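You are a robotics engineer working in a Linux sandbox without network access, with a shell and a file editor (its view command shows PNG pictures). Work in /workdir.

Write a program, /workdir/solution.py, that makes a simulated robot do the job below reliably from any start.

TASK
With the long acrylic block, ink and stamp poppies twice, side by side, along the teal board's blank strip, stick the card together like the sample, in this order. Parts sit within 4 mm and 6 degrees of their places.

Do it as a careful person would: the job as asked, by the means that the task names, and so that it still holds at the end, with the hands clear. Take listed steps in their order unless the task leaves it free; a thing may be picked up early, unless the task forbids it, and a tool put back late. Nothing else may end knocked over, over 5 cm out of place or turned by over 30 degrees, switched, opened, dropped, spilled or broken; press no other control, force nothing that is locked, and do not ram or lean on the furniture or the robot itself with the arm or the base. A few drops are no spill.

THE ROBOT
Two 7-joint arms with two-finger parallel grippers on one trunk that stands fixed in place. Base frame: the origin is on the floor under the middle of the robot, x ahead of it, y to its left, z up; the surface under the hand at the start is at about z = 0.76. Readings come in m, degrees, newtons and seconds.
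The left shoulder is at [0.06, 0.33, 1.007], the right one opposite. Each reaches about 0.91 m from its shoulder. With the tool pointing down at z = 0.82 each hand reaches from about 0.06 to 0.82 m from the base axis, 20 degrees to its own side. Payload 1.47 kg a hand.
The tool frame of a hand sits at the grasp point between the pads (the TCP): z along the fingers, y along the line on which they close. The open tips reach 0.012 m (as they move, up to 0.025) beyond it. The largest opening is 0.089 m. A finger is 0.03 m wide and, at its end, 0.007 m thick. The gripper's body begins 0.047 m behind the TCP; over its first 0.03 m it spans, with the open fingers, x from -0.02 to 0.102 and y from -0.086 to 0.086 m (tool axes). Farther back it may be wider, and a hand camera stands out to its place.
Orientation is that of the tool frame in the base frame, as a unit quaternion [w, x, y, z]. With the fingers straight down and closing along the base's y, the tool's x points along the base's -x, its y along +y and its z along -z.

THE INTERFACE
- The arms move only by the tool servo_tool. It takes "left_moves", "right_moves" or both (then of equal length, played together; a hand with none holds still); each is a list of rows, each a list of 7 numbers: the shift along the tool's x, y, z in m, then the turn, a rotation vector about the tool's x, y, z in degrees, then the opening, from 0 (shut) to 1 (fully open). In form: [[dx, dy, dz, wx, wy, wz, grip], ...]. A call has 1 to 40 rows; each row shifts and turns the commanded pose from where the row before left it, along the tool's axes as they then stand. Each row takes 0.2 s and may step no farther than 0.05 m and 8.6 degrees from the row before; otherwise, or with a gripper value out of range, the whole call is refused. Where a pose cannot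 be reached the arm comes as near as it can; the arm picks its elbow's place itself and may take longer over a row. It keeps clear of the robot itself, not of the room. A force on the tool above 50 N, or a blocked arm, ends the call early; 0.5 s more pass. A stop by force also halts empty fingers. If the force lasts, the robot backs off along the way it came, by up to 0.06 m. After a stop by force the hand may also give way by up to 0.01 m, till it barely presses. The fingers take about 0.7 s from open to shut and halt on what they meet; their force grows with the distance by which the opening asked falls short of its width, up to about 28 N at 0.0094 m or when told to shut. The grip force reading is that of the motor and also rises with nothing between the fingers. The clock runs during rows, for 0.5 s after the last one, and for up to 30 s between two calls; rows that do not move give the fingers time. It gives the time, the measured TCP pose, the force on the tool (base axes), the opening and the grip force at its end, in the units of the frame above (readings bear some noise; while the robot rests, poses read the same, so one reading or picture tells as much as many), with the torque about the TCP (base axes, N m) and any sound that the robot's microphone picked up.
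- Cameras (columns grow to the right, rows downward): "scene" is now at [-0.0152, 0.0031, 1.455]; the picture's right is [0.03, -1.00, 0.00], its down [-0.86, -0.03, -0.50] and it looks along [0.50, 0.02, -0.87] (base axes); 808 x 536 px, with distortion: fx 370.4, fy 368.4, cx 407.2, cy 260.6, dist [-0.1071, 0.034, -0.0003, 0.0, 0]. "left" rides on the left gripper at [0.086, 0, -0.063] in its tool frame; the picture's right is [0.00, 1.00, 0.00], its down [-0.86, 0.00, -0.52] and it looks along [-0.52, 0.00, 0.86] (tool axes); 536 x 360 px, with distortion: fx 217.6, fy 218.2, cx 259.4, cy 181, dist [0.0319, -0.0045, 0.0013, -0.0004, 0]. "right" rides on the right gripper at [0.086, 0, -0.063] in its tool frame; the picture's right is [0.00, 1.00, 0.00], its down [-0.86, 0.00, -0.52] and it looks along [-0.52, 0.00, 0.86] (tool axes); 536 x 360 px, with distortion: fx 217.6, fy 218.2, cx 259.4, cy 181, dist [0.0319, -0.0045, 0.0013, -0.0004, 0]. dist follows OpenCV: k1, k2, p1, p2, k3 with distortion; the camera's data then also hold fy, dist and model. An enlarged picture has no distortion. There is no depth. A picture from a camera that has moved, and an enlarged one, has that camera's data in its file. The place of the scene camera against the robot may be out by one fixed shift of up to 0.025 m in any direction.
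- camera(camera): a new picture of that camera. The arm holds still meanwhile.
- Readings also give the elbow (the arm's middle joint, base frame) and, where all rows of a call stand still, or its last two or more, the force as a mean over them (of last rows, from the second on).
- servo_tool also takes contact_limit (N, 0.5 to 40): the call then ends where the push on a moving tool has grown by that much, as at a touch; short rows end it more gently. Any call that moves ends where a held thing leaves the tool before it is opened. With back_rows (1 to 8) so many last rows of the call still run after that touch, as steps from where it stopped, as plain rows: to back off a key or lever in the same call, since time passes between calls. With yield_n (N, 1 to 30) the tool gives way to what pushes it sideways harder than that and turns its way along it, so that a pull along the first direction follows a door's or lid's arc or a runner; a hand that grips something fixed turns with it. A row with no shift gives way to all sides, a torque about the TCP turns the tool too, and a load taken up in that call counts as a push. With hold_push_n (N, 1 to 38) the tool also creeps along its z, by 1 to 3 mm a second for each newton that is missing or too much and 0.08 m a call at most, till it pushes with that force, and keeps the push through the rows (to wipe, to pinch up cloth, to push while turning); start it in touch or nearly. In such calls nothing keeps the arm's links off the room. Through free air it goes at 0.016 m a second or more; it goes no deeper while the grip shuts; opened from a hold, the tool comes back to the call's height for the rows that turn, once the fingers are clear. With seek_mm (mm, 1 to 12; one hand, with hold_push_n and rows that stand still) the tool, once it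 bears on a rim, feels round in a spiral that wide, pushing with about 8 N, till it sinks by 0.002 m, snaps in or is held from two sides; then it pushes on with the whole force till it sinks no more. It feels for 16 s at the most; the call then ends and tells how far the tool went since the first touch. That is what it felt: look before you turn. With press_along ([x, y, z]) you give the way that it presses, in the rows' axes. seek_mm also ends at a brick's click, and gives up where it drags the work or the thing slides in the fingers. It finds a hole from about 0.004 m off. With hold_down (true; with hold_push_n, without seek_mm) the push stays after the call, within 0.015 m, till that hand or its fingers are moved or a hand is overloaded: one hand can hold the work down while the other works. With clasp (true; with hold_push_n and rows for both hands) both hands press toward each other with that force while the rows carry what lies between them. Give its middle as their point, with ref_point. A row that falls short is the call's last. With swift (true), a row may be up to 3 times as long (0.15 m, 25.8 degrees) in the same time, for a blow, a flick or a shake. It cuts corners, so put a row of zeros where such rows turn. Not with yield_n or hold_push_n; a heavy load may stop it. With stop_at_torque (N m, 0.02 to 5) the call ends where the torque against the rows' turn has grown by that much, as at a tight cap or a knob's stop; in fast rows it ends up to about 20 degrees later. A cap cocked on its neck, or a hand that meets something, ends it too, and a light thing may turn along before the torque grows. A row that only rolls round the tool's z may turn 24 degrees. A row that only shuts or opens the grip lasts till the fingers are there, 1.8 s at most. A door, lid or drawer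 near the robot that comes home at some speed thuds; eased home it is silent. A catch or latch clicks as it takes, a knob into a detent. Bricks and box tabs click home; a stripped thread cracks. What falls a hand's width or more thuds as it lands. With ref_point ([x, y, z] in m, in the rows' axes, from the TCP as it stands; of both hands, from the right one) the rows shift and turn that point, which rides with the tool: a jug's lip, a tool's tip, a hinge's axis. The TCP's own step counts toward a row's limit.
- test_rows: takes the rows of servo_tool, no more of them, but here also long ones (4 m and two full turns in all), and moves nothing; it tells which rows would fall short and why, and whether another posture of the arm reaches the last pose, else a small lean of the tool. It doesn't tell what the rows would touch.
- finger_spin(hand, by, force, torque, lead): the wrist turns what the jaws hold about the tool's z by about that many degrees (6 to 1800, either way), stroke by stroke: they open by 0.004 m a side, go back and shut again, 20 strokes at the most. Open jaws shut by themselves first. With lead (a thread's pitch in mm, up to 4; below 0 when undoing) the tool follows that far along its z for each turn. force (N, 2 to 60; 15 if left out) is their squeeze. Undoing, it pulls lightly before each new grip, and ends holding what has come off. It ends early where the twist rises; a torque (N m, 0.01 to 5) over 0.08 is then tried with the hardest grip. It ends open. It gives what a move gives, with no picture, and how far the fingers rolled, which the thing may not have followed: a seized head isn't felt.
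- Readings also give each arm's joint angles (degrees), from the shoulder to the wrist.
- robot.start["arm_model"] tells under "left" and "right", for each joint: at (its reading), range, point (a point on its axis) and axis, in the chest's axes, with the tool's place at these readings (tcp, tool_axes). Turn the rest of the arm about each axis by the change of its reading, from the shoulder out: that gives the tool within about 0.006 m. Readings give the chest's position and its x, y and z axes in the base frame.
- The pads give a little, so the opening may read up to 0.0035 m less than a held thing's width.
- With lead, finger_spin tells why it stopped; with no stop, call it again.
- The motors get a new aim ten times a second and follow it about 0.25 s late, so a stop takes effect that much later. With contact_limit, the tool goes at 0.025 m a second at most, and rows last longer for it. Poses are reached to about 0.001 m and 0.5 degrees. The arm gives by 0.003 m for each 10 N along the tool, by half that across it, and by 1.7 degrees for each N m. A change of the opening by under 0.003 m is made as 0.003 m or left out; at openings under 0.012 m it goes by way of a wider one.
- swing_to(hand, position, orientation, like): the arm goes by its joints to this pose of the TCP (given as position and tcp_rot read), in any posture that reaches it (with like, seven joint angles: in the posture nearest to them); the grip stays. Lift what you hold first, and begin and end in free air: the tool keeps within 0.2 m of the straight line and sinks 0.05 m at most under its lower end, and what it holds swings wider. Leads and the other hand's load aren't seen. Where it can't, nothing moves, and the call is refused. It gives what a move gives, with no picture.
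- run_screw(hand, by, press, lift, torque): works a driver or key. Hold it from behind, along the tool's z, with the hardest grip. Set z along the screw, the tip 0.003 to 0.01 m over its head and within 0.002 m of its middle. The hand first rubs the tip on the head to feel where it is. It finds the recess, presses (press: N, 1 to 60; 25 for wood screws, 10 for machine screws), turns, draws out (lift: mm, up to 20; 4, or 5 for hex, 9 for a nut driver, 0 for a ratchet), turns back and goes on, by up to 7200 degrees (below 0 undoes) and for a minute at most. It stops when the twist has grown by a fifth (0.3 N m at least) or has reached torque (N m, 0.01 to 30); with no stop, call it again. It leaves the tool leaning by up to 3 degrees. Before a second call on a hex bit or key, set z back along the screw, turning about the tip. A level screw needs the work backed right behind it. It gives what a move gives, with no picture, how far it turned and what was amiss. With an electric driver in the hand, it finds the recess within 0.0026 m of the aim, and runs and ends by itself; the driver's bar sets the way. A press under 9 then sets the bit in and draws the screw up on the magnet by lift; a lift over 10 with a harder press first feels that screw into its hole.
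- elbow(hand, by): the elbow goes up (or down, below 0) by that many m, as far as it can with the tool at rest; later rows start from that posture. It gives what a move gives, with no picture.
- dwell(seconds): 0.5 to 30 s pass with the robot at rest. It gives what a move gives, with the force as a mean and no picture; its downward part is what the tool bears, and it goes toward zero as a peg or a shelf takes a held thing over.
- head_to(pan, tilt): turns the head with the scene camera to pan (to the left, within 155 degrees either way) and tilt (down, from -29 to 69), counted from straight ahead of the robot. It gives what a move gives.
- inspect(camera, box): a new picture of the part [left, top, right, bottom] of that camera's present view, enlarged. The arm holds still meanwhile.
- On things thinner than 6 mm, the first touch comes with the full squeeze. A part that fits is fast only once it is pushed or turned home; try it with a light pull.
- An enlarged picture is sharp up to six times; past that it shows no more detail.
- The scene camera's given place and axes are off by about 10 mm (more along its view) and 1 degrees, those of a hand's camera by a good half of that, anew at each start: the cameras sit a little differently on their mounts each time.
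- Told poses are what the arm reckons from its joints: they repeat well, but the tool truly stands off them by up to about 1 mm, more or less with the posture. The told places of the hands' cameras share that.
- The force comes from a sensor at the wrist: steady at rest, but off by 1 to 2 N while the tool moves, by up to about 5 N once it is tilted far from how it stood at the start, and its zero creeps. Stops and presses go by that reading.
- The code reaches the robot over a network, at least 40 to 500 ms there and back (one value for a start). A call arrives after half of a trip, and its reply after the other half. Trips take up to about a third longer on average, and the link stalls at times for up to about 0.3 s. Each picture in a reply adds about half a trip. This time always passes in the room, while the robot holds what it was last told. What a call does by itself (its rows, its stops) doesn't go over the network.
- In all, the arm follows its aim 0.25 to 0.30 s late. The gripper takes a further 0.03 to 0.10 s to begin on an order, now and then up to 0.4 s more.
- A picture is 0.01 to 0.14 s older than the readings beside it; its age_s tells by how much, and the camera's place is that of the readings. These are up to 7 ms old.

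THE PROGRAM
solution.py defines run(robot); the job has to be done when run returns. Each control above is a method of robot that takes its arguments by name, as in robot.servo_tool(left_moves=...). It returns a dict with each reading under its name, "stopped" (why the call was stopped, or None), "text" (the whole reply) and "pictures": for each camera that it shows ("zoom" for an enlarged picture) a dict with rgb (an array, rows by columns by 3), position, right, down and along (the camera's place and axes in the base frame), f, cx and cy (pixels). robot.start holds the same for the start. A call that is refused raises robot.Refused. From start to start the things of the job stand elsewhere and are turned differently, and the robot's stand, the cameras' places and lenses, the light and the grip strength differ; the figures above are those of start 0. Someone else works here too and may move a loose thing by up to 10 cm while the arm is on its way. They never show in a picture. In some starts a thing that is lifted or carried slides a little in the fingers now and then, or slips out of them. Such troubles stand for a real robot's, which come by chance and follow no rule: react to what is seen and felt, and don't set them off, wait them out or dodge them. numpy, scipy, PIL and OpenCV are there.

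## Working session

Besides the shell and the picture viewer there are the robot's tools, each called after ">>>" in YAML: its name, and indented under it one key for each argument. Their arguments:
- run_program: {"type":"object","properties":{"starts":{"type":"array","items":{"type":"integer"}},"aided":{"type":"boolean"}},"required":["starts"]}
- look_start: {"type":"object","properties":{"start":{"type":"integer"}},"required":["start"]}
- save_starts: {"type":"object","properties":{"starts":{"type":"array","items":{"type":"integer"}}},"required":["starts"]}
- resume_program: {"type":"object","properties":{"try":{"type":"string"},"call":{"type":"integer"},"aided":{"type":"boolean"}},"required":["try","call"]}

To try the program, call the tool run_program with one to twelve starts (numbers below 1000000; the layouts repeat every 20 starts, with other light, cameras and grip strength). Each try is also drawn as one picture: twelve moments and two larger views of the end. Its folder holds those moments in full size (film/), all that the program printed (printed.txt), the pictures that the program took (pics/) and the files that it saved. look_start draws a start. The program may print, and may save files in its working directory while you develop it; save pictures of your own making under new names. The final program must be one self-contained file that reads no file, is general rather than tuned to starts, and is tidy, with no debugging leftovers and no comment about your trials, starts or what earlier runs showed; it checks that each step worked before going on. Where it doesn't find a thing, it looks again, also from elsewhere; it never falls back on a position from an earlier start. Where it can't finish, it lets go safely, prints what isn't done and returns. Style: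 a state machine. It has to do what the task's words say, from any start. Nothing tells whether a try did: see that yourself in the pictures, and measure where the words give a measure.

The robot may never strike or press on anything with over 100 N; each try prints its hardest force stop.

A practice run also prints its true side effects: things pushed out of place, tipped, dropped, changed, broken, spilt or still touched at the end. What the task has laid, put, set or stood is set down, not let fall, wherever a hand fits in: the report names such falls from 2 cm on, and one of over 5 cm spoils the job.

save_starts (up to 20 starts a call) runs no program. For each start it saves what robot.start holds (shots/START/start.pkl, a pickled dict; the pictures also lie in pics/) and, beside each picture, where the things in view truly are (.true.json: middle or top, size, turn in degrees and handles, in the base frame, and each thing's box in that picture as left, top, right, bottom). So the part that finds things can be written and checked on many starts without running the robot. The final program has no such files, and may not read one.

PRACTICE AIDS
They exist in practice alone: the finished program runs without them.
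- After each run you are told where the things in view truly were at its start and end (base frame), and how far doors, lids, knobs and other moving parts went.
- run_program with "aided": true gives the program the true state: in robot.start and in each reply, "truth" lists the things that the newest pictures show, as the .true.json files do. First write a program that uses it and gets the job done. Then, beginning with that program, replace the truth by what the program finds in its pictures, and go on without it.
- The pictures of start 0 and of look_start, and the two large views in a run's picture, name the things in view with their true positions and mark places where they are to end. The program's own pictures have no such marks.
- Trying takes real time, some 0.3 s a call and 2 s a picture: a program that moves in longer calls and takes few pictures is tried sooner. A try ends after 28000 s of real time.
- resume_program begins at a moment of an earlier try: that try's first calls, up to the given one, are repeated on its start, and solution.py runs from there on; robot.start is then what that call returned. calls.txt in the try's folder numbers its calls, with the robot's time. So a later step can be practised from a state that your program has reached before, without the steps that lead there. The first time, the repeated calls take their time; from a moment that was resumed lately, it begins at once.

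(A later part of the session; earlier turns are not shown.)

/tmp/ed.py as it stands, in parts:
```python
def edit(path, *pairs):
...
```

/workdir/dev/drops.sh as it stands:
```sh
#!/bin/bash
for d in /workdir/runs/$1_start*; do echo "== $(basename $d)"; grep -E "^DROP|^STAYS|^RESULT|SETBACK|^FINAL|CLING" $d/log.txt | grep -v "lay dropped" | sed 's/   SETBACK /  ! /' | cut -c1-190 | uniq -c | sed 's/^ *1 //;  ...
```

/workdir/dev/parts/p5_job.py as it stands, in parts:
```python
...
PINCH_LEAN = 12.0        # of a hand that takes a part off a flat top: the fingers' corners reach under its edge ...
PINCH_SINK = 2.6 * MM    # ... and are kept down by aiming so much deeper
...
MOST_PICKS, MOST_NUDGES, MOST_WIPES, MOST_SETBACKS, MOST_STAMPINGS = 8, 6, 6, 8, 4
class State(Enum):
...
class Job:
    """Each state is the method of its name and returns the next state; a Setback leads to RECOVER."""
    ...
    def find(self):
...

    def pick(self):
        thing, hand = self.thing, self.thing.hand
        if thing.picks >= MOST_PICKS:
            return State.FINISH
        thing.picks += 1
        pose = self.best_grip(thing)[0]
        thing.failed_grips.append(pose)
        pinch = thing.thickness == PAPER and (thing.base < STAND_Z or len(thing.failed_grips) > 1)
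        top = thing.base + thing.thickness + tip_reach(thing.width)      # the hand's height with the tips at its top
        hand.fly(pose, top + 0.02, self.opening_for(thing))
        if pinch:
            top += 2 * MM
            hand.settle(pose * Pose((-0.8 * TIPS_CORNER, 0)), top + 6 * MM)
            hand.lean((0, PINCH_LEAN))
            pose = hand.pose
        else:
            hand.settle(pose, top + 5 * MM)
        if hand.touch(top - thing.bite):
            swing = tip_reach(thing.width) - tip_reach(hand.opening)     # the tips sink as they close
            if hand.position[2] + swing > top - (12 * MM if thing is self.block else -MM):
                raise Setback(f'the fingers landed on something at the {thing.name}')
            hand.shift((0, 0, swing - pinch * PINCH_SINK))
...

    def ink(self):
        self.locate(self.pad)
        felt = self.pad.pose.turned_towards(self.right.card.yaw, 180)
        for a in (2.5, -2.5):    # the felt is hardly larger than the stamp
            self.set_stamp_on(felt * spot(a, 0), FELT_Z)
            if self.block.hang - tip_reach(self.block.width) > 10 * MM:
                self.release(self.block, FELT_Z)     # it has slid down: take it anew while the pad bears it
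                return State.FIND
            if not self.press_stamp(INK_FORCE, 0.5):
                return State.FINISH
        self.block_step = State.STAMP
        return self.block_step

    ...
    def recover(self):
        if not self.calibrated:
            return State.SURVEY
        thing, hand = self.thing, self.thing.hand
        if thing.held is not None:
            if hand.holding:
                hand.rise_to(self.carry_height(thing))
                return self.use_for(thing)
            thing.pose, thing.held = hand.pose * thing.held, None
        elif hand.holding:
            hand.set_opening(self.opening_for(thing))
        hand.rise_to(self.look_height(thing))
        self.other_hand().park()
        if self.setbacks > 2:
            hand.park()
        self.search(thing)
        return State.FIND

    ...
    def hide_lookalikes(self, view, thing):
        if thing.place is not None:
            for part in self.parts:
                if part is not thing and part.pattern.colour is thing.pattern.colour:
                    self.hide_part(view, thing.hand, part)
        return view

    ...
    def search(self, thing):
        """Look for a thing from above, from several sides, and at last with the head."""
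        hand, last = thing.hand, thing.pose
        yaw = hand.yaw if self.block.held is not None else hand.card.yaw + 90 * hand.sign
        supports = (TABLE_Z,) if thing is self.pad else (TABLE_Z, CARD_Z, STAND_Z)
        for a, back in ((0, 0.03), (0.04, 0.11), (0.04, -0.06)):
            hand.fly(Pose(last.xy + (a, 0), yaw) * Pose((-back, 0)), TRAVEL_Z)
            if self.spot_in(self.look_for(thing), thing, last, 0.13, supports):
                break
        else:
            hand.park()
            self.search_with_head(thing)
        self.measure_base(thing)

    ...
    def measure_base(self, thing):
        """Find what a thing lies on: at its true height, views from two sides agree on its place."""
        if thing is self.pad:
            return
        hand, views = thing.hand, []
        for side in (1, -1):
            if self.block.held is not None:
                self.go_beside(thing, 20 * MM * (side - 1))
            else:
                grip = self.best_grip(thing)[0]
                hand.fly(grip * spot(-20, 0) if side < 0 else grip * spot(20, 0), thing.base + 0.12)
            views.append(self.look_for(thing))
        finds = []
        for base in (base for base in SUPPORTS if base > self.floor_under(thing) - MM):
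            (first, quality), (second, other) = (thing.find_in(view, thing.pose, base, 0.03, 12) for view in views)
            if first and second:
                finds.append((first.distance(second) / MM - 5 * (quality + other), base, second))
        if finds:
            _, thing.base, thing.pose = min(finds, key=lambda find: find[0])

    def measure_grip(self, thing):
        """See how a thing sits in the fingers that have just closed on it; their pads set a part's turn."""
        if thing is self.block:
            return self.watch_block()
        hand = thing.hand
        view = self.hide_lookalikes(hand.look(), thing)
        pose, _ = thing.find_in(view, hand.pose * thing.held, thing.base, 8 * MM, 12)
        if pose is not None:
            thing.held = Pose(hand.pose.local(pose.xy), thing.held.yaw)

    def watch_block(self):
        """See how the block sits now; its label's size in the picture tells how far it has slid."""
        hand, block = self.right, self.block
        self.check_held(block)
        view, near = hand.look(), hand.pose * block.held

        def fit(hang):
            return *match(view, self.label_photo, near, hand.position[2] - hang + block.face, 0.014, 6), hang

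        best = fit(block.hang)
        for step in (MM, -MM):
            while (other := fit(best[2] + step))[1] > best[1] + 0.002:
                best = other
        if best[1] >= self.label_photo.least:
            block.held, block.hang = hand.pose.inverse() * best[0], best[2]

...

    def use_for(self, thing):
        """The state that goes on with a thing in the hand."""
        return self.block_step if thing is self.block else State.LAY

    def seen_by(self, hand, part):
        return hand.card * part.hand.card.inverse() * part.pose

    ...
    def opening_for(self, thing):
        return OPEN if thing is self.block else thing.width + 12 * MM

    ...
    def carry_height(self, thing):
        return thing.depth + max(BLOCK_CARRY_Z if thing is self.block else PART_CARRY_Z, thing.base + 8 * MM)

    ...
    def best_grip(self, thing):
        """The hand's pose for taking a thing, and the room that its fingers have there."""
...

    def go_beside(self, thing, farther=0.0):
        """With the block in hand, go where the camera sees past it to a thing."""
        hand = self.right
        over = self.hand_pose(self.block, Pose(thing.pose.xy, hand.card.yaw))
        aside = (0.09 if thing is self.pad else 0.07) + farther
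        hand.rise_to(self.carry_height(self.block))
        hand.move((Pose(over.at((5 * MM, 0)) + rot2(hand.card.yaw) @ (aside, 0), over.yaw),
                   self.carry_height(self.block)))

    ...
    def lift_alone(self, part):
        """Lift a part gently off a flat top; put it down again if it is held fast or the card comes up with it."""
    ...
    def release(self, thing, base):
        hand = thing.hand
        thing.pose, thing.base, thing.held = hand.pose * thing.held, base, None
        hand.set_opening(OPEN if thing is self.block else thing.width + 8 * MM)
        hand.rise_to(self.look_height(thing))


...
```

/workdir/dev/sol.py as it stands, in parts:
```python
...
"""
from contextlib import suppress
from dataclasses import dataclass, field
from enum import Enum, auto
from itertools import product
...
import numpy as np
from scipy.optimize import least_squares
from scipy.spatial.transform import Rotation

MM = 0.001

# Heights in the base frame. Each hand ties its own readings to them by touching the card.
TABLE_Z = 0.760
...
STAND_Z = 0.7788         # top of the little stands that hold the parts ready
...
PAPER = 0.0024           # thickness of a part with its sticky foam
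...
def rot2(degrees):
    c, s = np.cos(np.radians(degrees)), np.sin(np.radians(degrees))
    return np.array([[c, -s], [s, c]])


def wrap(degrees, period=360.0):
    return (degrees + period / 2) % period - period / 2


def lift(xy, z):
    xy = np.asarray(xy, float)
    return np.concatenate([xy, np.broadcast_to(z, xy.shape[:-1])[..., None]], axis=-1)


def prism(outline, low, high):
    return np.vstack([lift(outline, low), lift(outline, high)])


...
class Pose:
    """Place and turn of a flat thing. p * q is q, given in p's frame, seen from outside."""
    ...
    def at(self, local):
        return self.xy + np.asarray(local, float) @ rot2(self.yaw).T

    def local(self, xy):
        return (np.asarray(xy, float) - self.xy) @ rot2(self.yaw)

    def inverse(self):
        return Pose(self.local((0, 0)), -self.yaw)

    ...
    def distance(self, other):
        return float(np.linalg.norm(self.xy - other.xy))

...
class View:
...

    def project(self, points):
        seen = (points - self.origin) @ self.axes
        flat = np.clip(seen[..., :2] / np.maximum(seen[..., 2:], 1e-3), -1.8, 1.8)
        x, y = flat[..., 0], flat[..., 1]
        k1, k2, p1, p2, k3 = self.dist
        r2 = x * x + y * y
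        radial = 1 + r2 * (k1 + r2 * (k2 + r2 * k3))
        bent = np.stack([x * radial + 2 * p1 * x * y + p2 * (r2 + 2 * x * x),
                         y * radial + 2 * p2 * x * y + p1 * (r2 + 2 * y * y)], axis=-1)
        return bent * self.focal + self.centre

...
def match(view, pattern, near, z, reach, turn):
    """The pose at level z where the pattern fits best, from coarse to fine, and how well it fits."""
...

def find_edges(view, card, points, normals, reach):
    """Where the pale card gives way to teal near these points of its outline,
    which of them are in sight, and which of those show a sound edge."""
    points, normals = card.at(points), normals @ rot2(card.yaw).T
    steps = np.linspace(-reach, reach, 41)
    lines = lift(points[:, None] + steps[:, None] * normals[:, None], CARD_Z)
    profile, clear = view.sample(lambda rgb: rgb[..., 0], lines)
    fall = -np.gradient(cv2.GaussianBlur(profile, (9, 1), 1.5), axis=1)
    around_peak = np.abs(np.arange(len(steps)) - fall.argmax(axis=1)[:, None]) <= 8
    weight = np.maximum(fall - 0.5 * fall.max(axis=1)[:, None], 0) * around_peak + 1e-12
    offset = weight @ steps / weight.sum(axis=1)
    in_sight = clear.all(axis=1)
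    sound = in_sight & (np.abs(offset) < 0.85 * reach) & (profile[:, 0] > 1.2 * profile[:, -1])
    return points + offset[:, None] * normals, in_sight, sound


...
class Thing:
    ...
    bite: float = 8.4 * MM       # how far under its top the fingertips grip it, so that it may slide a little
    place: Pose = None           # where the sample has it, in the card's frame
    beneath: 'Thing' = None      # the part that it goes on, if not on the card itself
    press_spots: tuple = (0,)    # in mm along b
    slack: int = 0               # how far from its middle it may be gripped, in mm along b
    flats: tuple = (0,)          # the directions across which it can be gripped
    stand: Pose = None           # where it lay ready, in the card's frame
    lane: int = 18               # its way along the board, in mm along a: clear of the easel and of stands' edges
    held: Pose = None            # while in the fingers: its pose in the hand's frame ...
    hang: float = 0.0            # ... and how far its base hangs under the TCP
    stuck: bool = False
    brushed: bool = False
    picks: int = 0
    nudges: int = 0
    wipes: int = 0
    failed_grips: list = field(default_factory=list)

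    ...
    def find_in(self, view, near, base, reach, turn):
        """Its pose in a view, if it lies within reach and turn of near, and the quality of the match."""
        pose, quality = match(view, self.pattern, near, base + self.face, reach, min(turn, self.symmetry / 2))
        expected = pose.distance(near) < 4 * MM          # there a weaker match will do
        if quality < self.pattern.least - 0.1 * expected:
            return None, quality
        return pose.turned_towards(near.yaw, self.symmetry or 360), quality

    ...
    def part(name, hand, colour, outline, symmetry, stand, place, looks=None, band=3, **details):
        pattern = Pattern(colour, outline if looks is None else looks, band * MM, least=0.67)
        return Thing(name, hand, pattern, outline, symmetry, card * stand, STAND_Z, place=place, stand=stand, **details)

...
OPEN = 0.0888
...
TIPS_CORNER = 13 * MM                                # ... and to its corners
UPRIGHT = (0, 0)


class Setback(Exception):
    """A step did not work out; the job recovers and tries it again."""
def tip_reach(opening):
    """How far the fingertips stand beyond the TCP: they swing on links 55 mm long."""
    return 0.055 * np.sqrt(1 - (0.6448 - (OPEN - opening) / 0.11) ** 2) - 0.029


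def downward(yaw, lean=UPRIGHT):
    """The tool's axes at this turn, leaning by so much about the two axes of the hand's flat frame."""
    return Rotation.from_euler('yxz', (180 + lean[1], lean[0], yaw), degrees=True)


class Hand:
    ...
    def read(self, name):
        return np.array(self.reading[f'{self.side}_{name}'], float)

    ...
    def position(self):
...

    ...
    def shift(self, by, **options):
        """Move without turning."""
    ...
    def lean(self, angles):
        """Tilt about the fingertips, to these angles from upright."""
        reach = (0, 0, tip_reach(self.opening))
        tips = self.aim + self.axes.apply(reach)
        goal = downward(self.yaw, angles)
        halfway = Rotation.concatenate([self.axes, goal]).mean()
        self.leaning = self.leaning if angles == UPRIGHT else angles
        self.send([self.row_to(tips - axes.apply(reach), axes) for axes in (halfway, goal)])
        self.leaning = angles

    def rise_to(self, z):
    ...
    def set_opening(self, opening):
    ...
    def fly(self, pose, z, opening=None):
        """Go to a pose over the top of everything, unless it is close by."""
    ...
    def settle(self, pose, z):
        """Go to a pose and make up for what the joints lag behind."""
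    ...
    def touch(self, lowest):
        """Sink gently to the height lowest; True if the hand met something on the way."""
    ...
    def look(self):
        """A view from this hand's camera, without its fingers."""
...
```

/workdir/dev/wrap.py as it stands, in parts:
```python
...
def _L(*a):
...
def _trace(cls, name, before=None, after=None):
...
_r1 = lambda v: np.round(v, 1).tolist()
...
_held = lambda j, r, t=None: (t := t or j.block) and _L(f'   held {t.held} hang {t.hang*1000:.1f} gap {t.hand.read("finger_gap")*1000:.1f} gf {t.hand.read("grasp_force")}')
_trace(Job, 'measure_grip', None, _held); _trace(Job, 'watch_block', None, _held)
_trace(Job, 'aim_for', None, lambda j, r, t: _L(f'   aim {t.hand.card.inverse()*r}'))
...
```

```bash
cd /workdir/dev && cp -r parts parts_v96 && PYTHONPATH=/workdir/dev python3 - <<'EOF'
from ed import edit
edit('parts/p1_geometry.py',
("from contextlib import suppress\n", "from contextlib import suppress\nfrom copy import copy\n"),
("from scipy.optimize import least_squares\n", "from scipy.optimize import least_squares, minimize\n"),
("MM = 0.001\n", "MM = 0.001\nUPRIGHT = (0, 0)         # a tilt is given in degrees about two level axes\n"),
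("def prism(outline, low, high):", """def tipped(tilt):
    return Rotation.from_rotvec(lift(tilt, 0), degrees=True)


def prism(outline, low, high):"""),
)
edit('parts/p2_vision.py',
("    def project(self, points):", '''    def levelled(self, pivot, tilt):
        """The same view in a world that is turned about pivot, so that what had this tilt lies level."""
        view, back = copy(self), tipped(tilt).inv()
        view.origin, view.axes = pivot + back.apply(self.origin - pivot), back.as_matrix() @ self.axes
        return view

    def project(self, points):'''),
("def find_edges(view, card, points, normals, reach):", '''def fit_tilted(views, pattern, near, z):
    """The pose, height and tilt at which a pattern fits two views best, and how well it fits."""
    def finds(x):
        pivot = lift(near.xy, z + x[0] * MM)
        return [match(view.levelled(pivot, x[1:]), pattern, near, pivot[2], 15 * MM, 6) for view in views]

    def misfit(x):
        (first, quality), (second, other) = finds(x)
        return first.distance(second) / 0.02 - quality - other

    x = minimize(misfit, np.zeros(3), method='Nelder-Mead',
                 options=dict(initial_simplex=8 * np.eye(4, 3) - 2, xatol=0.5, fatol=0.005, maxfev=90)).x
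    pose, quality = min(finds(x), key=lambda find: find[1])
    middle = lift(near.xy, z + x[0] * MM) + tipped(x[1:]).apply(lift(pose.xy - near.xy, 0))
    return Pose(middle[:2], pose.yaw), middle[2], tuple(x[1:]), quality


def find_edges(view, card, points, normals, reach):'''),
)
edit('parts/p3_things.py',
("    held: Pose = None  ", "    tilt: tuple = UPRIGHT        # about the base's x and y, if it leans on something\n    held: Pose = None  "),
("""        pose, quality = match(view, self.pattern, near, base + self.face, reach, min(turn, self.symmetry / 2))
""", """        view = view.levelled(lift(near.xy, base + self.face), self.tilt)
        pose, quality = match(view, self.pattern, near, base + self.face, reach, min(turn, self.symmetry / 2))
"""),
)
edit('parts/p4_hand.py',
("UPRIGHT = (0, 0)\n", ""),
("import_dummy", "import_dummy") if False else ("""        goal = downward(self.yaw, angles)
        halfway = Rotation.concatenate([self.axes, goal]).mean()
""", """        turn = (downward(self.yaw, angles) * self.axes.inv()).as_rotvec(degrees=True)
        steps = np.linspace(0, turn, max(2, int(np.ceil(np.linalg.norm(turn) / 7))) + 1)[1:]
        way = [Rotation.from_rotvec(step, degrees=True) * self.axes for step in steps]
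"""),
("for axes in (halfway, goal)])", "for axes in way])"),
)
EOF
python3 - <<'EOF'
import re
p='/workdir/dev/parts/p5_job.py'; s=open(p).read()
a=s.index("    def pick(self):"); b=s.index("    def ink(self):")
s=s[:a]+'''    def pick(self):
        thing = self.thing
        if thing.picks >= MOST_PICKS:
            return State.FINISH
        thing.picks += 1
        pose = self.best_grip(thing)[0]
        thing.failed_grips.append(pose)
        if thing is self.block:
            self.grip_block(pose)
        else:
            self.grip_part(thing, pose)
        return self.take_up(thing)

'''+s[b:]
a=s.index("    def use_for(self, thing):"); b=s.index("    def seen_by(self, hand, part):")
s=s[:a]+s[b:]
a=s.index("    def measure_grip(self, thing):"); b=s.index("    def watch_block(self):")
s=s[:a]+s[b:]
s=s.replace('''    def go_beside(self, thing, farther=0.0):''','''    def grip_block(self, pose):
        """Close the fingers across the block, tilted as it is."""
        block, hand = self.block, self.right
        bite = block.bite if block.tilt == UPRIGHT else 0.75 * block.bite
        hang = block.thickness + tip_reach(block.width) - bite
        up = tipped(block.tilt).apply((0, 0, 1))
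        tips = lift(pose.xy, block.base + block.face) + (hang - block.face - tip_reach(OPEN)) * up
        over, z = Pose(tips[:2], pose.yaw), tips[2] + tip_reach(OPEN) + bite
        hand.fly(over, z + 0.025, OPEN)
        hand.settle(over, z + 5 * MM if block.tilt == UPRIGHT else z + 0.02)
        if block.tilt != UPRIGHT:
            hand.lean(tuple(block.tilt @ rot2(pose.yaw)))
        lowest = tips[2] + tip_reach(OPEN) * up[2]
        if hand.touch(lowest):
            swing = tip_reach(block.width) - tip_reach(OPEN) if block.tilt == UPRIGHT else 0.0
            if hand.position[2] + swing > lowest + 4 * MM:
                raise Setback('the fingers landed on something at the block')
            hand.shift((0, 0, swing))
        self.close_on(block, 0, pose, hang + hand.position[2] - lowest)
        block.tilt = UPRIGHT
        if self.block_step is State.STAMP:
            self.block_step = State.INK

    def grip_part(self, part, pose):
        """Close the fingers across a part; on a flat top, pinch it with their corners and ease it off."""
        hand = part.hand
        pinch = part.thickness == PAPER and (part.base < STAND_Z or len(part.failed_grips) > 1)
        top = part.base + part.thickness + tip_reach(part.width)         # the hand's height with the tips at its top
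        hand.fly(pose, top + 0.02, self.opening_for(part))
        if pinch:
            top += 2 * MM
            hand.settle(pose * Pose((-0.8 * TIPS_CORNER, 0)), top + 6 * MM)
            hand.lean((0, PINCH_LEAN))
            pose = hand.pose
        else:
            hand.settle(pose, top + 5 * MM)
        if hand.touch(top - part.bite):
            swing = tip_reach(part.width) - tip_reach(hand.opening)      # the tips sink as they close
            if hand.position[2] + swing > top + MM:
                raise Setback(f'the fingers landed on something at the {part.name}')
            hand.shift((0, 0, swing - pinch * PINCH_SINK))
        self.close_on(part, part.width - 4 * MM, pose)
        part.brushed, part.nudges = False, 0
        view = self.hide_lookalikes(hand.look(), part)
        seen, _ = part.find_in(view, hand.pose * part.held, part.base, 8 * MM, 12)
        if seen is not None:                         # the pads have set its turn, but not its place
            part.held = Pose(hand.pose.local(seen.xy), part.held.yaw)
        if pinch:
            self.lift_alone(part)

    def close_on(self, thing, opening, pose, hang=None):
        hand = thing.hand
        hand.set_opening(opening)
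        if not hand.holding:
            raise Setback(f'the fingers missed the {thing.name}')
        thing.failed_grips.clear()
        thing.held, thing.hang = pose.inverse() * thing.pose, hang or hand.position[2] - thing.base

    def take_up(self, thing):
        """Lift the thing in the hand for carrying; returns the state that goes on with it."""
        hand = thing.hand
        hand.rise_to(self.carry_height(thing))
        if thing is not self.block:
            return State.LAY
        if hand.leaning != UPRIGHT:
            hand.lean(UPRIGHT)
        self.watch_block()
        if hand.read('finger_gap') < thing.width - 6 * MM:
            hand.touch(TABLE_Z + thing.depth)
            self.release(thing, TABLE_Z)
            raise Setback('the block has rolled over in the fingers')
        return self.block_step

    def go_beside(self, thing, farther=0.0):''')
s=s.replace('''            if hand.holding:
                hand.rise_to(self.carry_height(thing))
                return self.use_for(thing)
''','''            if hand.holding:
                return self.take_up(thing)
''')
s=s.replace('''        hand, last = thing.hand, thing.pose
''','''        hand, last, thing.tilt = thing.hand, thing.pose, UPRIGHT
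''')
s=s.replace('''        if finds:
            _, thing.base, thing.pose = min(finds, key=lambda find: find[0])
''','''        if finds:
            _, thing.base, thing.pose = min(finds, key=lambda find: find[0])
        if thing is self.block and self.label_photo:                     # once dropped, it may lean on something
            pose, z, tilt, quality = fit_tilted(views, self.label_photo, thing.pose, thing.base + thing.face)
            if quality >= self.label_photo.least and np.hypot(*tilt) > 3:
                thing.pose, thing.base, thing.tilt = pose, z - thing.face, tilt
''')
s=s.replace('''        hand, views = thing.hand, []
''','''        hand, views, thing.tilt = thing.hand, [], UPRIGHT
''')
open(p,'w').write(s)
p='/workdir/dev/wrap.py'; s=open(p).read()
s=s.replace("_trace(Job, 'measure_grip', None, _held); _trace","_trace(Job, 'grip_part', None, lambda j, r, t, p: _held(j, r, t)); _trace")
s+='''
_ft = fit_tilted
def fit_tilted(views, pattern, near, z):
    r = _ft(views, pattern, near, z); _L(f'TILT {r[0]} z {r[1]*1000:.1f} tilt {_r1(r[2])} q {r[3]:.2f} from {near} {z*1000:.1f}'); return r
'''
open(p,'w').write(s)
open('/workdir/dev/droptest3.py','w').write('''

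# ======== block drop test
_cal = Job.calibrate
def _c(j):
    r = _cal(j); j.rng = np.random.default_rng(SEED + int(j.right.card.xy[0] * 1e6)); j.drops = 0; j.last_picks = 0
    hand, move = j.right, j.right.move
    def edge_near(xy):
        pad, card = j.pad.pose.local(xy), hand.card.local(xy)
        return (12 * MM < abs(pad[0]) < 58 * MM and abs(pad[1]) < 0.1) or (45 * MM < abs(pad[1]) < 0.11 and abs(pad[0]) < 0.05) or -0.32 < card[1] < -0.2
    def dropping(*way, **k):
        block = j.block
        if block.held is None or j.drops >= DROPS or len(way) != 1: return move(*way, **k)
        (goal, z), here = way[0], hand.pose
        if here.distance(goal) < 0.03 or z < 0.815 or j.rng.uniform() > CHANCE: return move(*way, **k)
        for _ in range(3):
            u = j.rng.uniform(0.1, 1); at = Pose(here.xy + u * (goal.xy - here.xy), hand.yaw + u * (goal.yaw - hand.yaw))
            if edge_near(at.xy): break
        else: return move(*way, **k)
        move((at, z)); hand.set_opening(block.width + 8 * MM); hand.shift((0, 0, 0.02)); hand.set_opening(0)
        j.drops += 1; j.setbacks = 0; block.picks = 1
        T = [t for t in j.robot._r.camera(camera='right').get('truth', []) if t['name'][:6] == 'long a']; j.robot.pics += 1
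        _L(f'DROP card {hand.card.inverse() * at * block.held} pad {j.pad.pose.inverse() * at * block.held}', [([round(v * 1000) for v in t['centre']], round(t['yaw']), t['tilt']) for t in T])
        raise Setback('dropped')
    hand.move = dropping
    return r
Job.calibrate = _c
_tu = Job.take_up
def _t(j, thing):
    r = _tu(j, thing)
    if thing is j.block: _L(f'RESULT taken picks {thing.picks} held {thing.held} hang {thing.hang*1000:.1f} gap {j.right.read("finger_gap")*1000:.1f}', j.robot.T['long acrylic block'][-1])
    return r
Job.take_up = _t
_nx2 = Job.next
def _n3(j):
    j.to_do = j.to_do[:1]; _L('RESULT block done, prints', j.prints, 'stampings', j.stampings)
    return _nx2(j)
Job.next = _n3
''')
EOF
sed -i 's/"^DROP|^STAYS/"^DROP|^TILT|^STAYS/; s/grep -v "lay dropped"/grep -v " dropped$"/' drops.sh
./build.sh; (echo 'SEED=1; DROPS=3; CHANCE=0.4'; cat droptest3.py) >> ../solution.py; python3 -m pyflakes sol.py; grep -n "use_for\|measure_grip" ../solution.py
```

```text
1520 sol.py
python3.13: No module named pyflakes
```

>>> run_program:
  starts: [100,101,102,103,104,105,106,107]
  aided: true

```text
start 100: the program ran to its end; ended at 551 s after 365 calls; force stops 0; side effects: none; picture: runs/098_start100/film.png
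truly, at the start (base frame, m): long acrylic block middle [0.509, -0.301, 0.772], turned 161.0 degrees; blank strip middle [0.287, -0.112, 0.78], turned -90.0 degrees; red dotted border middle [0.365, -0.112, 0.78], turned -90.0 degrees; red dotted border middle [0.407, -0.112, 0.78], turned -90.0 degrees; green banner middle [0.403, 0.22, 0.78], turned -90.0 degrees; red paper poppy middle [0.343, 0.258, 0.78], turned -90.0 degrees; orange paper poppy middle [0.343, 0.186, 0.78], turned -90.0 degrees; black poppy centre middle [0.279, 0.258, 0.781], turned -90.0 degrees; black poppy centre middle [0.279, 0.186, 0.781], turned -90.0 degrees; sample card easel middle [0.404, 0.06, 0.831], turned -90.0 degrees; teal layout board middle [0.335, 0.06, 0.769], turned -90.0 degrees; dragonfly cling stamp middle [0.646, 0.248, 0.767], turned -79.0 degrees; cream card base middle [0.295, 0.06, 0.772], turned -90.0 degrees; poppy field cling stamp middle [0.509, -0.301, 0.762], turned -19.0 degrees; grid paper middle [0.636, 0.098, 0.763], its own corners [[0.497, 0.314, 0.763], [0.496, -0.118, 0.763], [0.775, -0.119, 0.763], [0.776, 0.313, 0.763]], 100% lying open; folded white card base middle [0.654, 0.122, 0.764], its own corners [[0.603, 0.192, 0.765], [0.603, 0.052, 0.765], [0.603, 0.052, 0.764], [0.603, 0.192, 0.764]], 52% lying open
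truly, at the end (base frame, m): long acrylic block middle [0.508, -0.301, 0.772], turned 161.0 degrees; blank strip middle [0.287, -0.112, 0.78], turned -90.0 degrees; red dotted border middle [0.365, -0.112, 0.78], turned -90.0 degrees; red dotted border middle [0.407, -0.112, 0.78], turned -90.0 degrees; green banner middle [0.403, 0.22, 0.78], turned -90.0 degrees; red paper poppy middle [0.343, 0.258, 0.78], turned -90.0 degrees; orange paper poppy middle [0.343, 0.186, 0.78], turned -90.0 degrees; black poppy centre middle [0.279, 0.258, 0.781], turned -90.0 degrees; black poppy centre middle [0.279, 0.186, 0.781], turned -90.0 degrees; stamp cleaner spray trigger middle [0.498, -0.62, 0.94], turned to -0.0 degrees (shut 0.0, open 20.0); stamp cleaner spray middle [0.525, -0.635, 0.872], turned -30.0 degrees; black ink pad middle [0.343, -0.325, 0.769], turned 30.0 degrees; stamp scrub pad middle [0.545, -0.5, 0.767], turned -93.0 degrees; plate of the stamping platform middle [0.576, 0.62, 0.775], turned to -0.2 degrees (shut 0.0, open 108.0); butterfly cling stamp middle [0.58, 0.62, 0.77], turned 90.0 degrees; poppy field cling stamp middle [0.508, -0.3, 0.762], turned -19.0 degrees
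truly, parts that move: plate of the stamping platform turns from 0 (shut) to 108 (open) degrees: -0.2 at the start, -0.2 to -0.2 on the way, -0.2 at the end; stamp cleaner spray trigger turns from 0 (shut) to 20 (open) degrees: -0 at the start, -0 to -0 on the way, -0 at the end
ink: dropped
ink: dropped
ink: dropped
Not done: the strip is not stuck on; the lower border is not stuck on; the upper border is not stuck on; the orange poppy is not stuck on; the red poppy is not stuck on; the banner is not stuck on; the orange poppy's centre is not stuck on; the red poppy's centre is not stuck on.

start 101: the program ran to its end; ended at 608 s after 355 calls; force stops 0; side effects: none; picture: runs/098_start101/film.png
truly, at the start (base frame, m): long acrylic block middle [0.522, -0.349, 0.772], turned -148.0 degrees; blank strip middle [0.287, -0.162, 0.78], turned -90.0 degrees; red dotted border middle [0.365, -0.162, 0.78], turned -90.0 degrees; red dotted border middle [0.407, -0.162, 0.78], turned -90.0 degrees; green banner middle [0.403, 0.17, 0.78], turned -90.0 degrees; red paper poppy middle [0.343, 0.208, 0.78], turned -90.0 degrees; orange paper poppy middle [0.343, 0.136, 0.78], turned -90.0 degrees; black poppy centre middle [0.279, 0.208, 0.781], turned -90.0 degrees; black poppy centre middle [0.279, 0.136, 0.781], turned -90.0 degrees; poppy field cling stamp middle [0.521, -0.349, 0.762], turned 32.0 degrees; sample card easel middle [0.404, 0.01, 0.831], turned -90.0 degrees; black ink pad middle [0.349, -0.322, 0.769], turned -10.0 degrees; teal layout board middle [0.335, 0.01, 0.769], turned -90.0 degrees; cream card base middle [0.295, 0.01, 0.772], turned -90.0 degrees; grid paper middle [0.636, 0.048, 0.763], its own corners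 [[0.497, 0.264, 0.763], [0.496, -0.168, 0.763], [0.775, -0.169, 0.763], [0.776, 0.263, 0.763]], 100% lying open; stamp scrub pad middle [0.545, -0.55, 0.767], turned -93.0 degrees
truly, at the end (base frame, m): long acrylic block middle [0.523, -0.349, 0.772], turned -148.0 degrees; blank strip middle [0.287, -0.162, 0.78], turned -90.0 degrees; red dotted border middle [0.365, -0.162, 0.78], turned -90.0 degrees; red dotted border middle [0.407, -0.162, 0.78], turned -90.0 degrees; green banner middle [0.403, 0.17, 0.78], turned -90.0 degrees; red paper poppy middle [0.343, 0.208, 0.78], turned -90.0 degrees; orange paper poppy middle [0.343, 0.136, 0.78], turned -90.0 degrees; black poppy centre middle [0.279, 0.208, 0.781], turned -90.0 degrees; black poppy centre middle [0.279, 0.136, 0.781], turned -90.0 degrees; stamp cleaner spray trigger middle [0.498, -0.67, 0.94], turned to -0.0 degrees (shut 0.0, open 20.0); stamp cleaner spray middle [0.525, -0.685, 0.872], turned -30.0 degrees; black ink pad middle [0.338, -0.319, 0.769], turned -14.0 degrees; stamp scrub pad middle [0.545, -0.55, 0.767], turned -93.0 degrees; plate of the stamping platform middle [0.576, 0.57, 0.775], turned to -0.2 degrees (shut 0.0, open 108.0); poppy field cling stamp middle [0.522, -0.349, 0.762], turned 32.0 degrees; butterfly cling stamp middle [0.58, 0.57, 0.77], turned 90.0 degrees
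truly, parts that move: stamp cleaner spray trigger turns from 0 (shut) to 20 (open) degrees: -0 at the start, -0 to -0 on the way, -0 at the end; plate of the stamping platform turns from 0 (shut) to 108 (open) degrees: -0.2 at the start, -0.2 to -0.2 on the way, -0.2 at the end
ink: dropped
ink: dropped
ink: dropped
Not done: the strip is not stuck on; the lower border is not stuck on; the upper border is not stuck on; the orange poppy is not stuck on; the red poppy is not stuck on; the banner is not stuck on; the orange poppy's centre is not stuck on; the red poppy's centre is not stuck on.

start 102: the program ran to its end; ended at 454 s after 339 calls; force stops 0; side effects: none; picture: runs/098_start102/film.png
truly, at the start (base frame, m): long acrylic block middle [0.487, -0.389, 0.772], turned -11.0 degrees; blank strip middle [0.287, -0.212, 0.78], turned -90.0 degrees; red dotted border middle [0.365, -0.212, 0.78], turned -90.0 degrees; red dotted border middle [0.407, -0.212, 0.78], turned -90.0 degrees; green banner middle [0.403, 0.12, 0.78], turned -90.0 degrees; red paper poppy middle [0.343, 0.158, 0.78], turned -90.0 degrees; orange paper poppy middle [0.343, 0.086, 0.78], turned -90.0 degrees; black poppy centre middle [0.279, 0.158, 0.781], turned -90.0 degrees; black poppy centre middle [0.279, 0.086, 0.781], turned -90.0 degrees; poppy field cling stamp middle [0.488, -0.389, 0.762], turned 169.0 degrees; sample card easel middle [0.404, -0.04, 0.831], turned -90.0 degrees; black ink pad middle [0.324, -0.401, 0.769], turned -6.0 degrees; stamp cleaner spray trigger middle [0.498, -0.72, 0.94], turned to -0.0 degrees (shut 0.0, open 20.0); teal layout board middle [0.335, -0.04, 0.769], turned -90.0 degrees; cream card base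 middle [0.295, -0.04, 0.772], turned -90.0 degrees; stamp scrub pad middle [0.545, -0.6, 0.767], turned -93.0 degrees
truly, at the end (base frame, m): long acrylic block middle [0.489, -0.388, 0.772], turned -12.0 degrees; blank strip middle [0.287, -0.212, 0.78], turned -90.0 degrees; red dotted border middle [0.365, -0.212, 0.78], turned -90.0 degrees; red dotted border middle [0.407, -0.212, 0.78], turned -90.0 degrees; green banner middle [0.403, 0.12, 0.78], turned -90.0 degrees; red paper poppy middle [0.343, 0.158, 0.78], turned -90.0 degrees; orange paper poppy middle [0.343, 0.086, 0.78], turned -90.0 degrees; black poppy centre middle [0.279, 0.158, 0.781], turned -90.0 degrees; black poppy centre middle [0.279, 0.086, 0.781], turned -90.0 degrees; stamp cleaner spray trigger middle [0.498, -0.72, 0.94], turned to -0.0 degrees (shut 0.0, open 20.0); black ink pad middle [0.314, -0.4, 0.769], turned -6.0 degrees; poppy field cling stamp middle [0.489, -0.389, 0.762], turned 168.0 degrees; plate of the stamping platform middle [0.576, 0.52, 0.775], turned to -0.2 degrees (shut 0.0, open 108.0); stamp cleaner spray middle [0.525, -0.735, 0.872], turned -30.0 degrees; stamp scrub pad middle [0.545, -0.6, 0.767], turned -93.0 degrees; butterfly cling stamp middle [0.58, 0.52, 0.77], turned 90.0 degrees
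truly, parts that move: stamp cleaner spray trigger turns from 0 (shut) to 20 (open) degrees: -0 at the start, -0 to -0 on the way, -0 at the end; plate of the stamping platform turns from 0 (shut) to 108 (open) degrees: -0.2 at the start, -0.2 to -0.2 on the way, -0.2 at the end
stamp: dropped
ink: dropped
ink: dropped
Not done: the strip is not stuck on; the lower border is not stuck on; the upper border is not stuck on; the orange poppy is not stuck on; the red poppy is not stuck on; the banner is not stuck on; the orange poppy's centre is not stuck on; the red poppy's centre is not stuck on.

start 103: the program ran to its end; ended at 312 s after 226 calls; force stops 0; side effects: none; picture: runs/098_start103/film.png
truly, at the start (base frame, m): long acrylic block middle [0.694, -0.15, 0.772], turned -21.0 degrees; blank strip middle [0.437, -0.012, 0.78], turned -90.0 degrees; red dotted border middle [0.515, -0.012, 0.78], turned -90.0 degrees; red dotted border middle [0.557, -0.012, 0.78], turned -90.0 degrees; green banner middle [0.553, 0.32, 0.78], turned -90.0 degrees; red paper poppy middle [0.493, 0.358, 0.78], turned -90.0 degrees; orange paper poppy middle [0.493, 0.286, 0.78], turned -90.0 degrees; black poppy centre middle [0.429, 0.358, 0.781], turned -90.0 degrees; black poppy centre middle [0.429, 0.286, 0.781], turned -90.0 degrees; black ink pad middle [0.511, -0.225, 0.769], turned -3.0 degrees; cream card base middle [0.445, 0.16, 0.772], turned -90.0 degrees; sample card easel middle [0.554, 0.16, 0.831], turned -90.0 degrees; teal layout board middle [0.485, 0.16, 0.769], turned -90.0 degrees; poppy field cling stamp middle [0.694, -0.15, 0.762], turned 159.0 degrees
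truly, at the end (base frame, m): long acrylic block middle [0.693, -0.172, 0.772], turned -30.0 degrees; blank strip middle [0.437, -0.012, 0.78], turned -90.0 degrees; red dotted border middle [0.515, -0.012, 0.78], turned -90.0 degrees; red dotted border middle [0.557, -0.012, 0.78], turned -90.0 degrees; green banner middle [0.553, 0.32, 0.78], turned -90.0 degrees; red paper poppy middle [0.493, 0.358, 0.78], turned -90.0 degrees; orange paper poppy middle [0.493, 0.286, 0.78], turned -90.0 degrees; black poppy centre middle [0.429, 0.358, 0.781], turned -90.0 degrees; black poppy centre middle [0.429, 0.286, 0.781], turned -90.0 degrees; stamp cleaner spray trigger middle [0.648, -0.52, 0.94], turned to -0.0 degrees (shut 0.0, open 20.0); stamp cleaner spray middle [0.675, -0.535, 0.872], turned -30.0 degrees; black ink pad middle [0.509, -0.225, 0.769], turned -3.0 degrees
truly, parts that move: stamp cleaner spray trigger turns from 0 (shut) to 20 (open) degrees: -0 at the start, -0 to -0 on the way, -0 at the end
check_print: dropped
put_back: dropped
Not done: the strip is not stuck on; the lower border is not stuck on; the upper border is not stuck on; the orange poppy is not stuck on; the red poppy is not stuck on; the banner is not stuck on; the orange poppy's centre is not stuck on; the red poppy's centre is not stuck on.

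start 104: the program ran to its end; ended at 549 s after 374 calls; force stops 0; side effects: none; picture: runs/098_start104/film.png
truly, at the start (base frame, m): long acrylic block middle [0.49, -0.26, 0.772], turned 104.0 degrees; blank strip middle [0.287, -0.062, 0.78], turned -90.0 degrees; red dotted border middle [0.365, -0.062, 0.78], turned -90.0 degrees; red dotted border middle [0.407, -0.062, 0.78], turned -90.0 degrees; green banner middle [0.403, 0.27, 0.78], turned -90.0 degrees; red paper poppy middle [0.343, 0.308, 0.78], turned -90.0 degrees; orange paper poppy middle [0.343, 0.236, 0.78], turned -90.0 degrees; black poppy centre middle [0.279, 0.308, 0.781], turned -90.0 degrees; black poppy centre middle [0.279, 0.236, 0.781], turned -90.0 degrees; sample card easel middle [0.404, 0.11, 0.831], turned -90.0 degrees; poppy field cling stamp middle [0.491, -0.259, 0.762], turned -76.0 degrees; teal layout board middle [0.335, 0.11, 0.769], turned -90.0 degrees; black ink pad middle [0.369, -0.273, 0.769], turned 4.0 degrees; cream card base middle [0.295, 0.11, 0.772], turned -90.0 degrees; grid paper middle [0.636, 0.148, 0.763], its own corners [[0.497, 0.364, 0.763], [0.496, -0.068, 0.763], [0.775, -0.069, 0.763], [0.776, 0.363, 0.763]], 100% lying open; white card strip middle [0.652, 0.145, 0.765], its own corners [[0.625, 0.216, 0.766], [0.622, 0.076, 0.765], [0.679, 0.075, 0.765], [0.682, 0.214, 0.766]], 100% lying open
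truly, at the end (base frame, m): long acrylic block middle [0.491, -0.259, 0.772], turned 104.0 degrees; blank strip middle [0.287, -0.062, 0.78], turned -90.0 degrees; red dotted border middle [0.365, -0.062, 0.78], turned -90.0 degrees; red dotted border middle [0.407, -0.062, 0.78], turned -90.0 degrees; green banner middle [0.403, 0.27, 0.78], turned -90.0 degrees; red paper poppy middle [0.343, 0.308, 0.78], turned -90.0 degrees; orange paper poppy middle [0.343, 0.236, 0.78], turned -90.0 degrees; black poppy centre middle [0.279, 0.308, 0.781], turned -90.0 degrees; black poppy centre middle [0.279, 0.236, 0.781], turned -90.0 degrees; stamp cleaner spray trigger middle [0.498, -0.57, 0.94], turned to -0.0 degrees (shut 0.0, open 20.0); stamp cleaner spray middle [0.525, -0.585, 0.872], turned -30.0 degrees; stamp scrub pad middle [0.545, -0.45, 0.767], turned -93.0 degrees; black ink pad middle [0.369, -0.278, 0.769], turned 4.0 degrees; plate of the stamping platform middle [0.576, 0.67, 0.775], turned to -0.2 degrees (shut 0.0, open 108.0); butterfly cling stamp middle [0.58, 0.67, 0.77], turned 90.0 degrees; poppy field cling stamp middle [0.491, -0.259, 0.762], turned -76.0 degrees
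truly, parts that move: plate of the stamping platform turns from 0 (shut) to 108 (open) degrees: -0.2 at the start, -0.2 to -0.2 on the way, -0.2 at the end; stamp cleaner spray trigger turns from 0 (shut) to 20 (open) degrees: -0 at the start, -0 to -0 on the way, -0 at the end
stamp: dropped
ink: dropped
ink: dropped
pick: stopped in row 2 (right hand): the held thing left the tool; the commanded pose is now the measured one
recover: the acrylic block slipped out
Not done: the strip is not stuck on; the lower border is not stuck on; the upper border is not stuck on; the orange poppy is not stuck on; the red poppy is not stuck on; the banner is not stuck on; the orange poppy's centre is not stuck on; the red poppy's centre is not stuck on.

start 105: the program ran to its end; ended at 382 s after 283 calls; force stops 0; side effects: none; picture: runs/098_start105/film.png
truly, at the start (base frame, m): long acrylic block middle [0.677, -0.235, 0.772], turned 105.0 degrees; blank strip middle [0.437, -0.062, 0.78], turned -90.0 degrees; red dotted border middle [0.515, -0.062, 0.78], turned -90.0 degrees; red dotted border middle [0.557, -0.062, 0.78], turned -90.0 degrees; green banner middle [0.553, 0.27, 0.78], turned -90.0 degrees; red paper poppy middle [0.493, 0.308, 0.78], turned -90.0 degrees; orange paper poppy middle [0.493, 0.236, 0.78], turned -90.0 degrees; black poppy centre middle [0.429, 0.308, 0.781], turned -90.0 degrees; black poppy centre middle [0.429, 0.236, 0.781], turned -90.0 degrees; sample card easel middle [0.554, 0.11, 0.831], turned -90.0 degrees; cream card base middle [0.445, 0.11, 0.772], turned -90.0 degrees; teal layout board middle [0.485, 0.11, 0.769], turned -90.0 degrees; black ink pad middle [0.525, -0.235, 0.769], turned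 -10.0 degrees
truly, at the end (base frame, m): long acrylic block middle [0.579, -0.238, 0.789], turned -93.0 degrees; blank strip middle [0.437, -0.062, 0.78], turned -90.0 degrees; red dotted border middle [0.515, -0.062, 0.78], turned -90.0 degrees; red dotted border middle [0.557, -0.062, 0.78], turned -90.0 degrees; green banner middle [0.553, 0.27, 0.78], turned -90.0 degrees; red paper poppy middle [0.493, 0.308, 0.78], turned -90.0 degrees; orange paper poppy middle [0.493, 0.236, 0.78], turned -90.0 degrees; black poppy centre middle [0.429, 0.308, 0.781], turned -90.0 degrees; black poppy centre middle [0.429, 0.236, 0.781], turned -90.0 degrees; stamp cleaner spray trigger middle [0.648, -0.57, 0.94], turned to -0.0 degrees (shut 0.0, open 20.0); stamp cleaner spray middle [0.675, -0.585, 0.872], turned -30.0 degrees; black ink pad middle [0.523, -0.235, 0.769], turned -8.0 degrees; poppy field cling stamp middle [0.569, -0.237, 0.79], turned 87.0 degrees
truly, parts that move: stamp cleaner spray trigger turns from 0 (shut) to 20 (open) degrees: -0 at the start, -0 to -0 on the way, -0 at the end
ink: dropped
ink: dropped
recover: the acrylic block is nowhere in sight
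recover: the acrylic block is nowhere in sight
recover: the acrylic block is nowhere in sight
recover: the acrylic block is nowhere in sight
recover: the acrylic block is nowhere in sight
recover: the acrylic block is nowhere in sight
recover: the acrylic block is nowhere in sight
recover: the acrylic block is nowhere in sight
Not done: print 1 is missing; print 2 is missing; the block may not be back in its place; the strip is not stuck on; the lower border is not stuck on; the upper border is not stuck on; the orange poppy is not stuck on; the red poppy is not stuck on; the banner is not stuck on; the orange poppy's centre is not stuck on; the red poppy's centre is not stuck on.

start 106: the program ran to its end; ended at 454 s after 325 calls; force stops 0; side effects: none; picture: runs/098_start106/film.png
truly, at the start (base frame, m): long acrylic block middle [0.499, -0.415, 0.772], turned -10.0 degrees; blank strip middle [0.287, -0.162, 0.78], turned -90.0 degrees; red dotted border middle [0.365, -0.162, 0.78], turned -90.0 degrees; red dotted border middle [0.407, -0.162, 0.78], turned -90.0 degrees; green banner middle [0.403, 0.17, 0.78], turned -90.0 degrees; red paper poppy middle [0.343, 0.208, 0.78], turned -90.0 degrees; orange paper poppy middle [0.343, 0.136, 0.78], turned -90.0 degrees; black poppy centre middle [0.279, 0.208, 0.781], turned -90.0 degrees; black poppy centre middle [0.279, 0.136, 0.781], turned -90.0 degrees; sample card easel middle [0.404, 0.01, 0.831], turned -90.0 degrees; teal layout board middle [0.335, 0.01, 0.769], turned -90.0 degrees; cream card base middle [0.295, 0.01, 0.772], turned -90.0 degrees; black ink pad middle [0.342, -0.335, 0.769], turned -9.0 degrees; grid paper middle [0.636, 0.048, 0.763], its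 own corners [[0.497, 0.264, 0.763], [0.496, -0.168, 0.763], [0.775, -0.169, 0.763], [0.776, 0.263, 0.763]], 100% lying open; white card strip middle [0.652, 0.045, 0.765], its own corners [[0.625, 0.116, 0.766], [0.622, -0.024, 0.765], [0.679, -0.025, 0.765], [0.682, 0.114, 0.766]], 100% lying open; folded white card base middle [0.654, 0.072, 0.764], its own corners [[0.603, 0.142, 0.765], [0.603, 0.002, 0.765], [0.603, 0.002, 0.764], [0.603, 0.142, 0.764]], 52% lying open
truly, at the end (base frame, m): long acrylic block middle [0.5, -0.416, 0.772], turned -10.0 degrees; blank strip middle [0.287, -0.162, 0.78], turned -90.0 degrees; red dotted border middle [0.365, -0.162, 0.78], turned -90.0 degrees; red dotted border middle [0.407, -0.162, 0.78], turned -90.0 degrees; green banner middle [0.403, 0.17, 0.78], turned -90.0 degrees; red paper poppy middle [0.343, 0.208, 0.78], turned -90.0 degrees; orange paper poppy middle [0.343, 0.136, 0.78], turned -90.0 degrees; black poppy centre middle [0.279, 0.208, 0.781], turned -90.0 degrees; black poppy centre middle [0.279, 0.136, 0.781], turned -90.0 degrees; stamp cleaner spray trigger middle [0.498, -0.67, 0.94], turned to -0.0 degrees (shut 0.0, open 20.0); stamp cleaner spray middle [0.525, -0.685, 0.872], turned -30.0 degrees; black ink pad middle [0.336, -0.333, 0.769], turned -7.0 degrees; poppy field cling stamp middle [0.5, -0.416, 0.762], turned 170.0 degrees; stamp scrub pad middle [0.545, -0.55, 0.767], turned -93.0 degrees; plate of the stamping platform middle [0.576, 0.57, 0.775], turned to -0.2 degrees (shut 0.0, open 108.0); butterfly cling stamp middle [0.58, 0.57, 0.77], turned 90.0 degrees
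truly, parts that move: plate of the stamping platform turns from 0 (shut) to 108 (open) degrees: -0.2 at the start, -0.2 to -0.2 on the way, -0.2 at the end; stamp cleaner spray trigger turns from 0 (shut) to 20 (open) degrees: -0 at the start, -0 to -0 on the way, -0 at the end
ink: dropped
stamp: dropped
ink: dropped
Not done: the strip is not stuck on; the lower border is not stuck on; the upper border is not stuck on; the orange poppy is not stuck on; the red poppy is not stuck on; the banner is not stuck on; the orange poppy's centre is not stuck on; the red poppy's centre is not stuck on.

start 107: the program ran to its end; ended at 501 s after 328 calls; force stops 0; side effects: none; picture: runs/098_start107/film.png
truly, at the start (base frame, m): long acrylic block middle [0.592, -0.325, 0.772], turned 92.0 degrees; blank strip middle [0.337, -0.112, 0.78], turned -90.0 degrees; red dotted border middle [0.415, -0.112, 0.78], turned -90.0 degrees; red dotted border middle [0.457, -0.112, 0.78], turned -90.0 degrees; green banner middle [0.453, 0.22, 0.78], turned -90.0 degrees; red paper poppy middle [0.393, 0.258, 0.78], turned -90.0 degrees; orange paper poppy middle [0.393, 0.186, 0.78], turned -90.0 degrees; black poppy centre middle [0.329, 0.258, 0.781], turned -90.0 degrees; black poppy centre middle [0.329, 0.186, 0.781], turned -90.0 degrees; black ink pad middle [0.408, -0.281, 0.769], turned -5.0 degrees; sample card easel middle [0.454, 0.06, 0.831], turned -90.0 degrees; cream card base middle [0.345, 0.06, 0.772], turned -90.0 degrees; teal layout board middle [0.385, 0.06, 0.769], turned -90.0 degrees; poppy field cling stamp middle [0.592, -0.325, 0.762], turned -88.0 degrees
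truly, at the end (base frame, m): long acrylic block middle [0.592, -0.326, 0.772], turned 92.0 degrees; blank strip middle [0.337, -0.112, 0.78], turned -90.0 degrees; red dotted border middle [0.415, -0.112, 0.78], turned -90.0 degrees; red dotted border middle [0.457, -0.112, 0.78], turned -90.0 degrees; green banner middle [0.453, 0.22, 0.78], turned -90.0 degrees; red paper poppy middle [0.393, 0.258, 0.78], turned -90.0 degrees; orange paper poppy middle [0.393, 0.186, 0.78], turned -90.0 degrees; black poppy centre middle [0.329, 0.258, 0.781], turned -90.0 degrees; black poppy centre middle [0.329, 0.186, 0.781], turned -90.0 degrees; stamp cleaner spray trigger middle [0.548, -0.62, 0.94], turned to -0.0 degrees (shut 0.0, open 20.0); stamp cleaner spray middle [0.575, -0.635, 0.872], turned -30.0 degrees; black ink pad middle [0.412, -0.28, 0.769], turned -4.0 degrees; stamp scrub pad middle [0.595, -0.5, 0.767], turned -93.0 degrees; plate of the stamping platform middle [0.626, 0.62, 0.775], turned to -0.2 degrees (shut 0.0, open 108.0); butterfly cling stamp middle [0.63, 0.62, 0.77], turned 90.0 degrees; poppy field cling stamp middle [0.592, -0.325, 0.762], turned -88.0 degrees
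truly, parts that move: plate of the stamping platform turns from 0 (shut) to 108 (open) degrees: -0.2 at the start, -0.2 to -0.2 on the way, -0.2 at the end; stamp cleaner spray trigger turns from 0 (shut) to 20 (open) degrees: -0 at the start, -0 to -0 on the way, -0 at the end
pick: stopped in row 2 (right hand): the held thing left the tool; the commanded pose is now the measured one
ink: dropped
check_print: dropped
check_print: stopped in row 5 (right hand): the held thing left the tool; the commanded pose is now the measured one
check_print: dropped
Not done: the strip is not stuck on; the lower border is not stuck on; the upper border is not stuck on; the orange poppy is not stuck on; the red poppy is not stuck on; the banner is not stuck on; the orange poppy's centre is not stuck on; the red poppy's centre is not stuck on.
```

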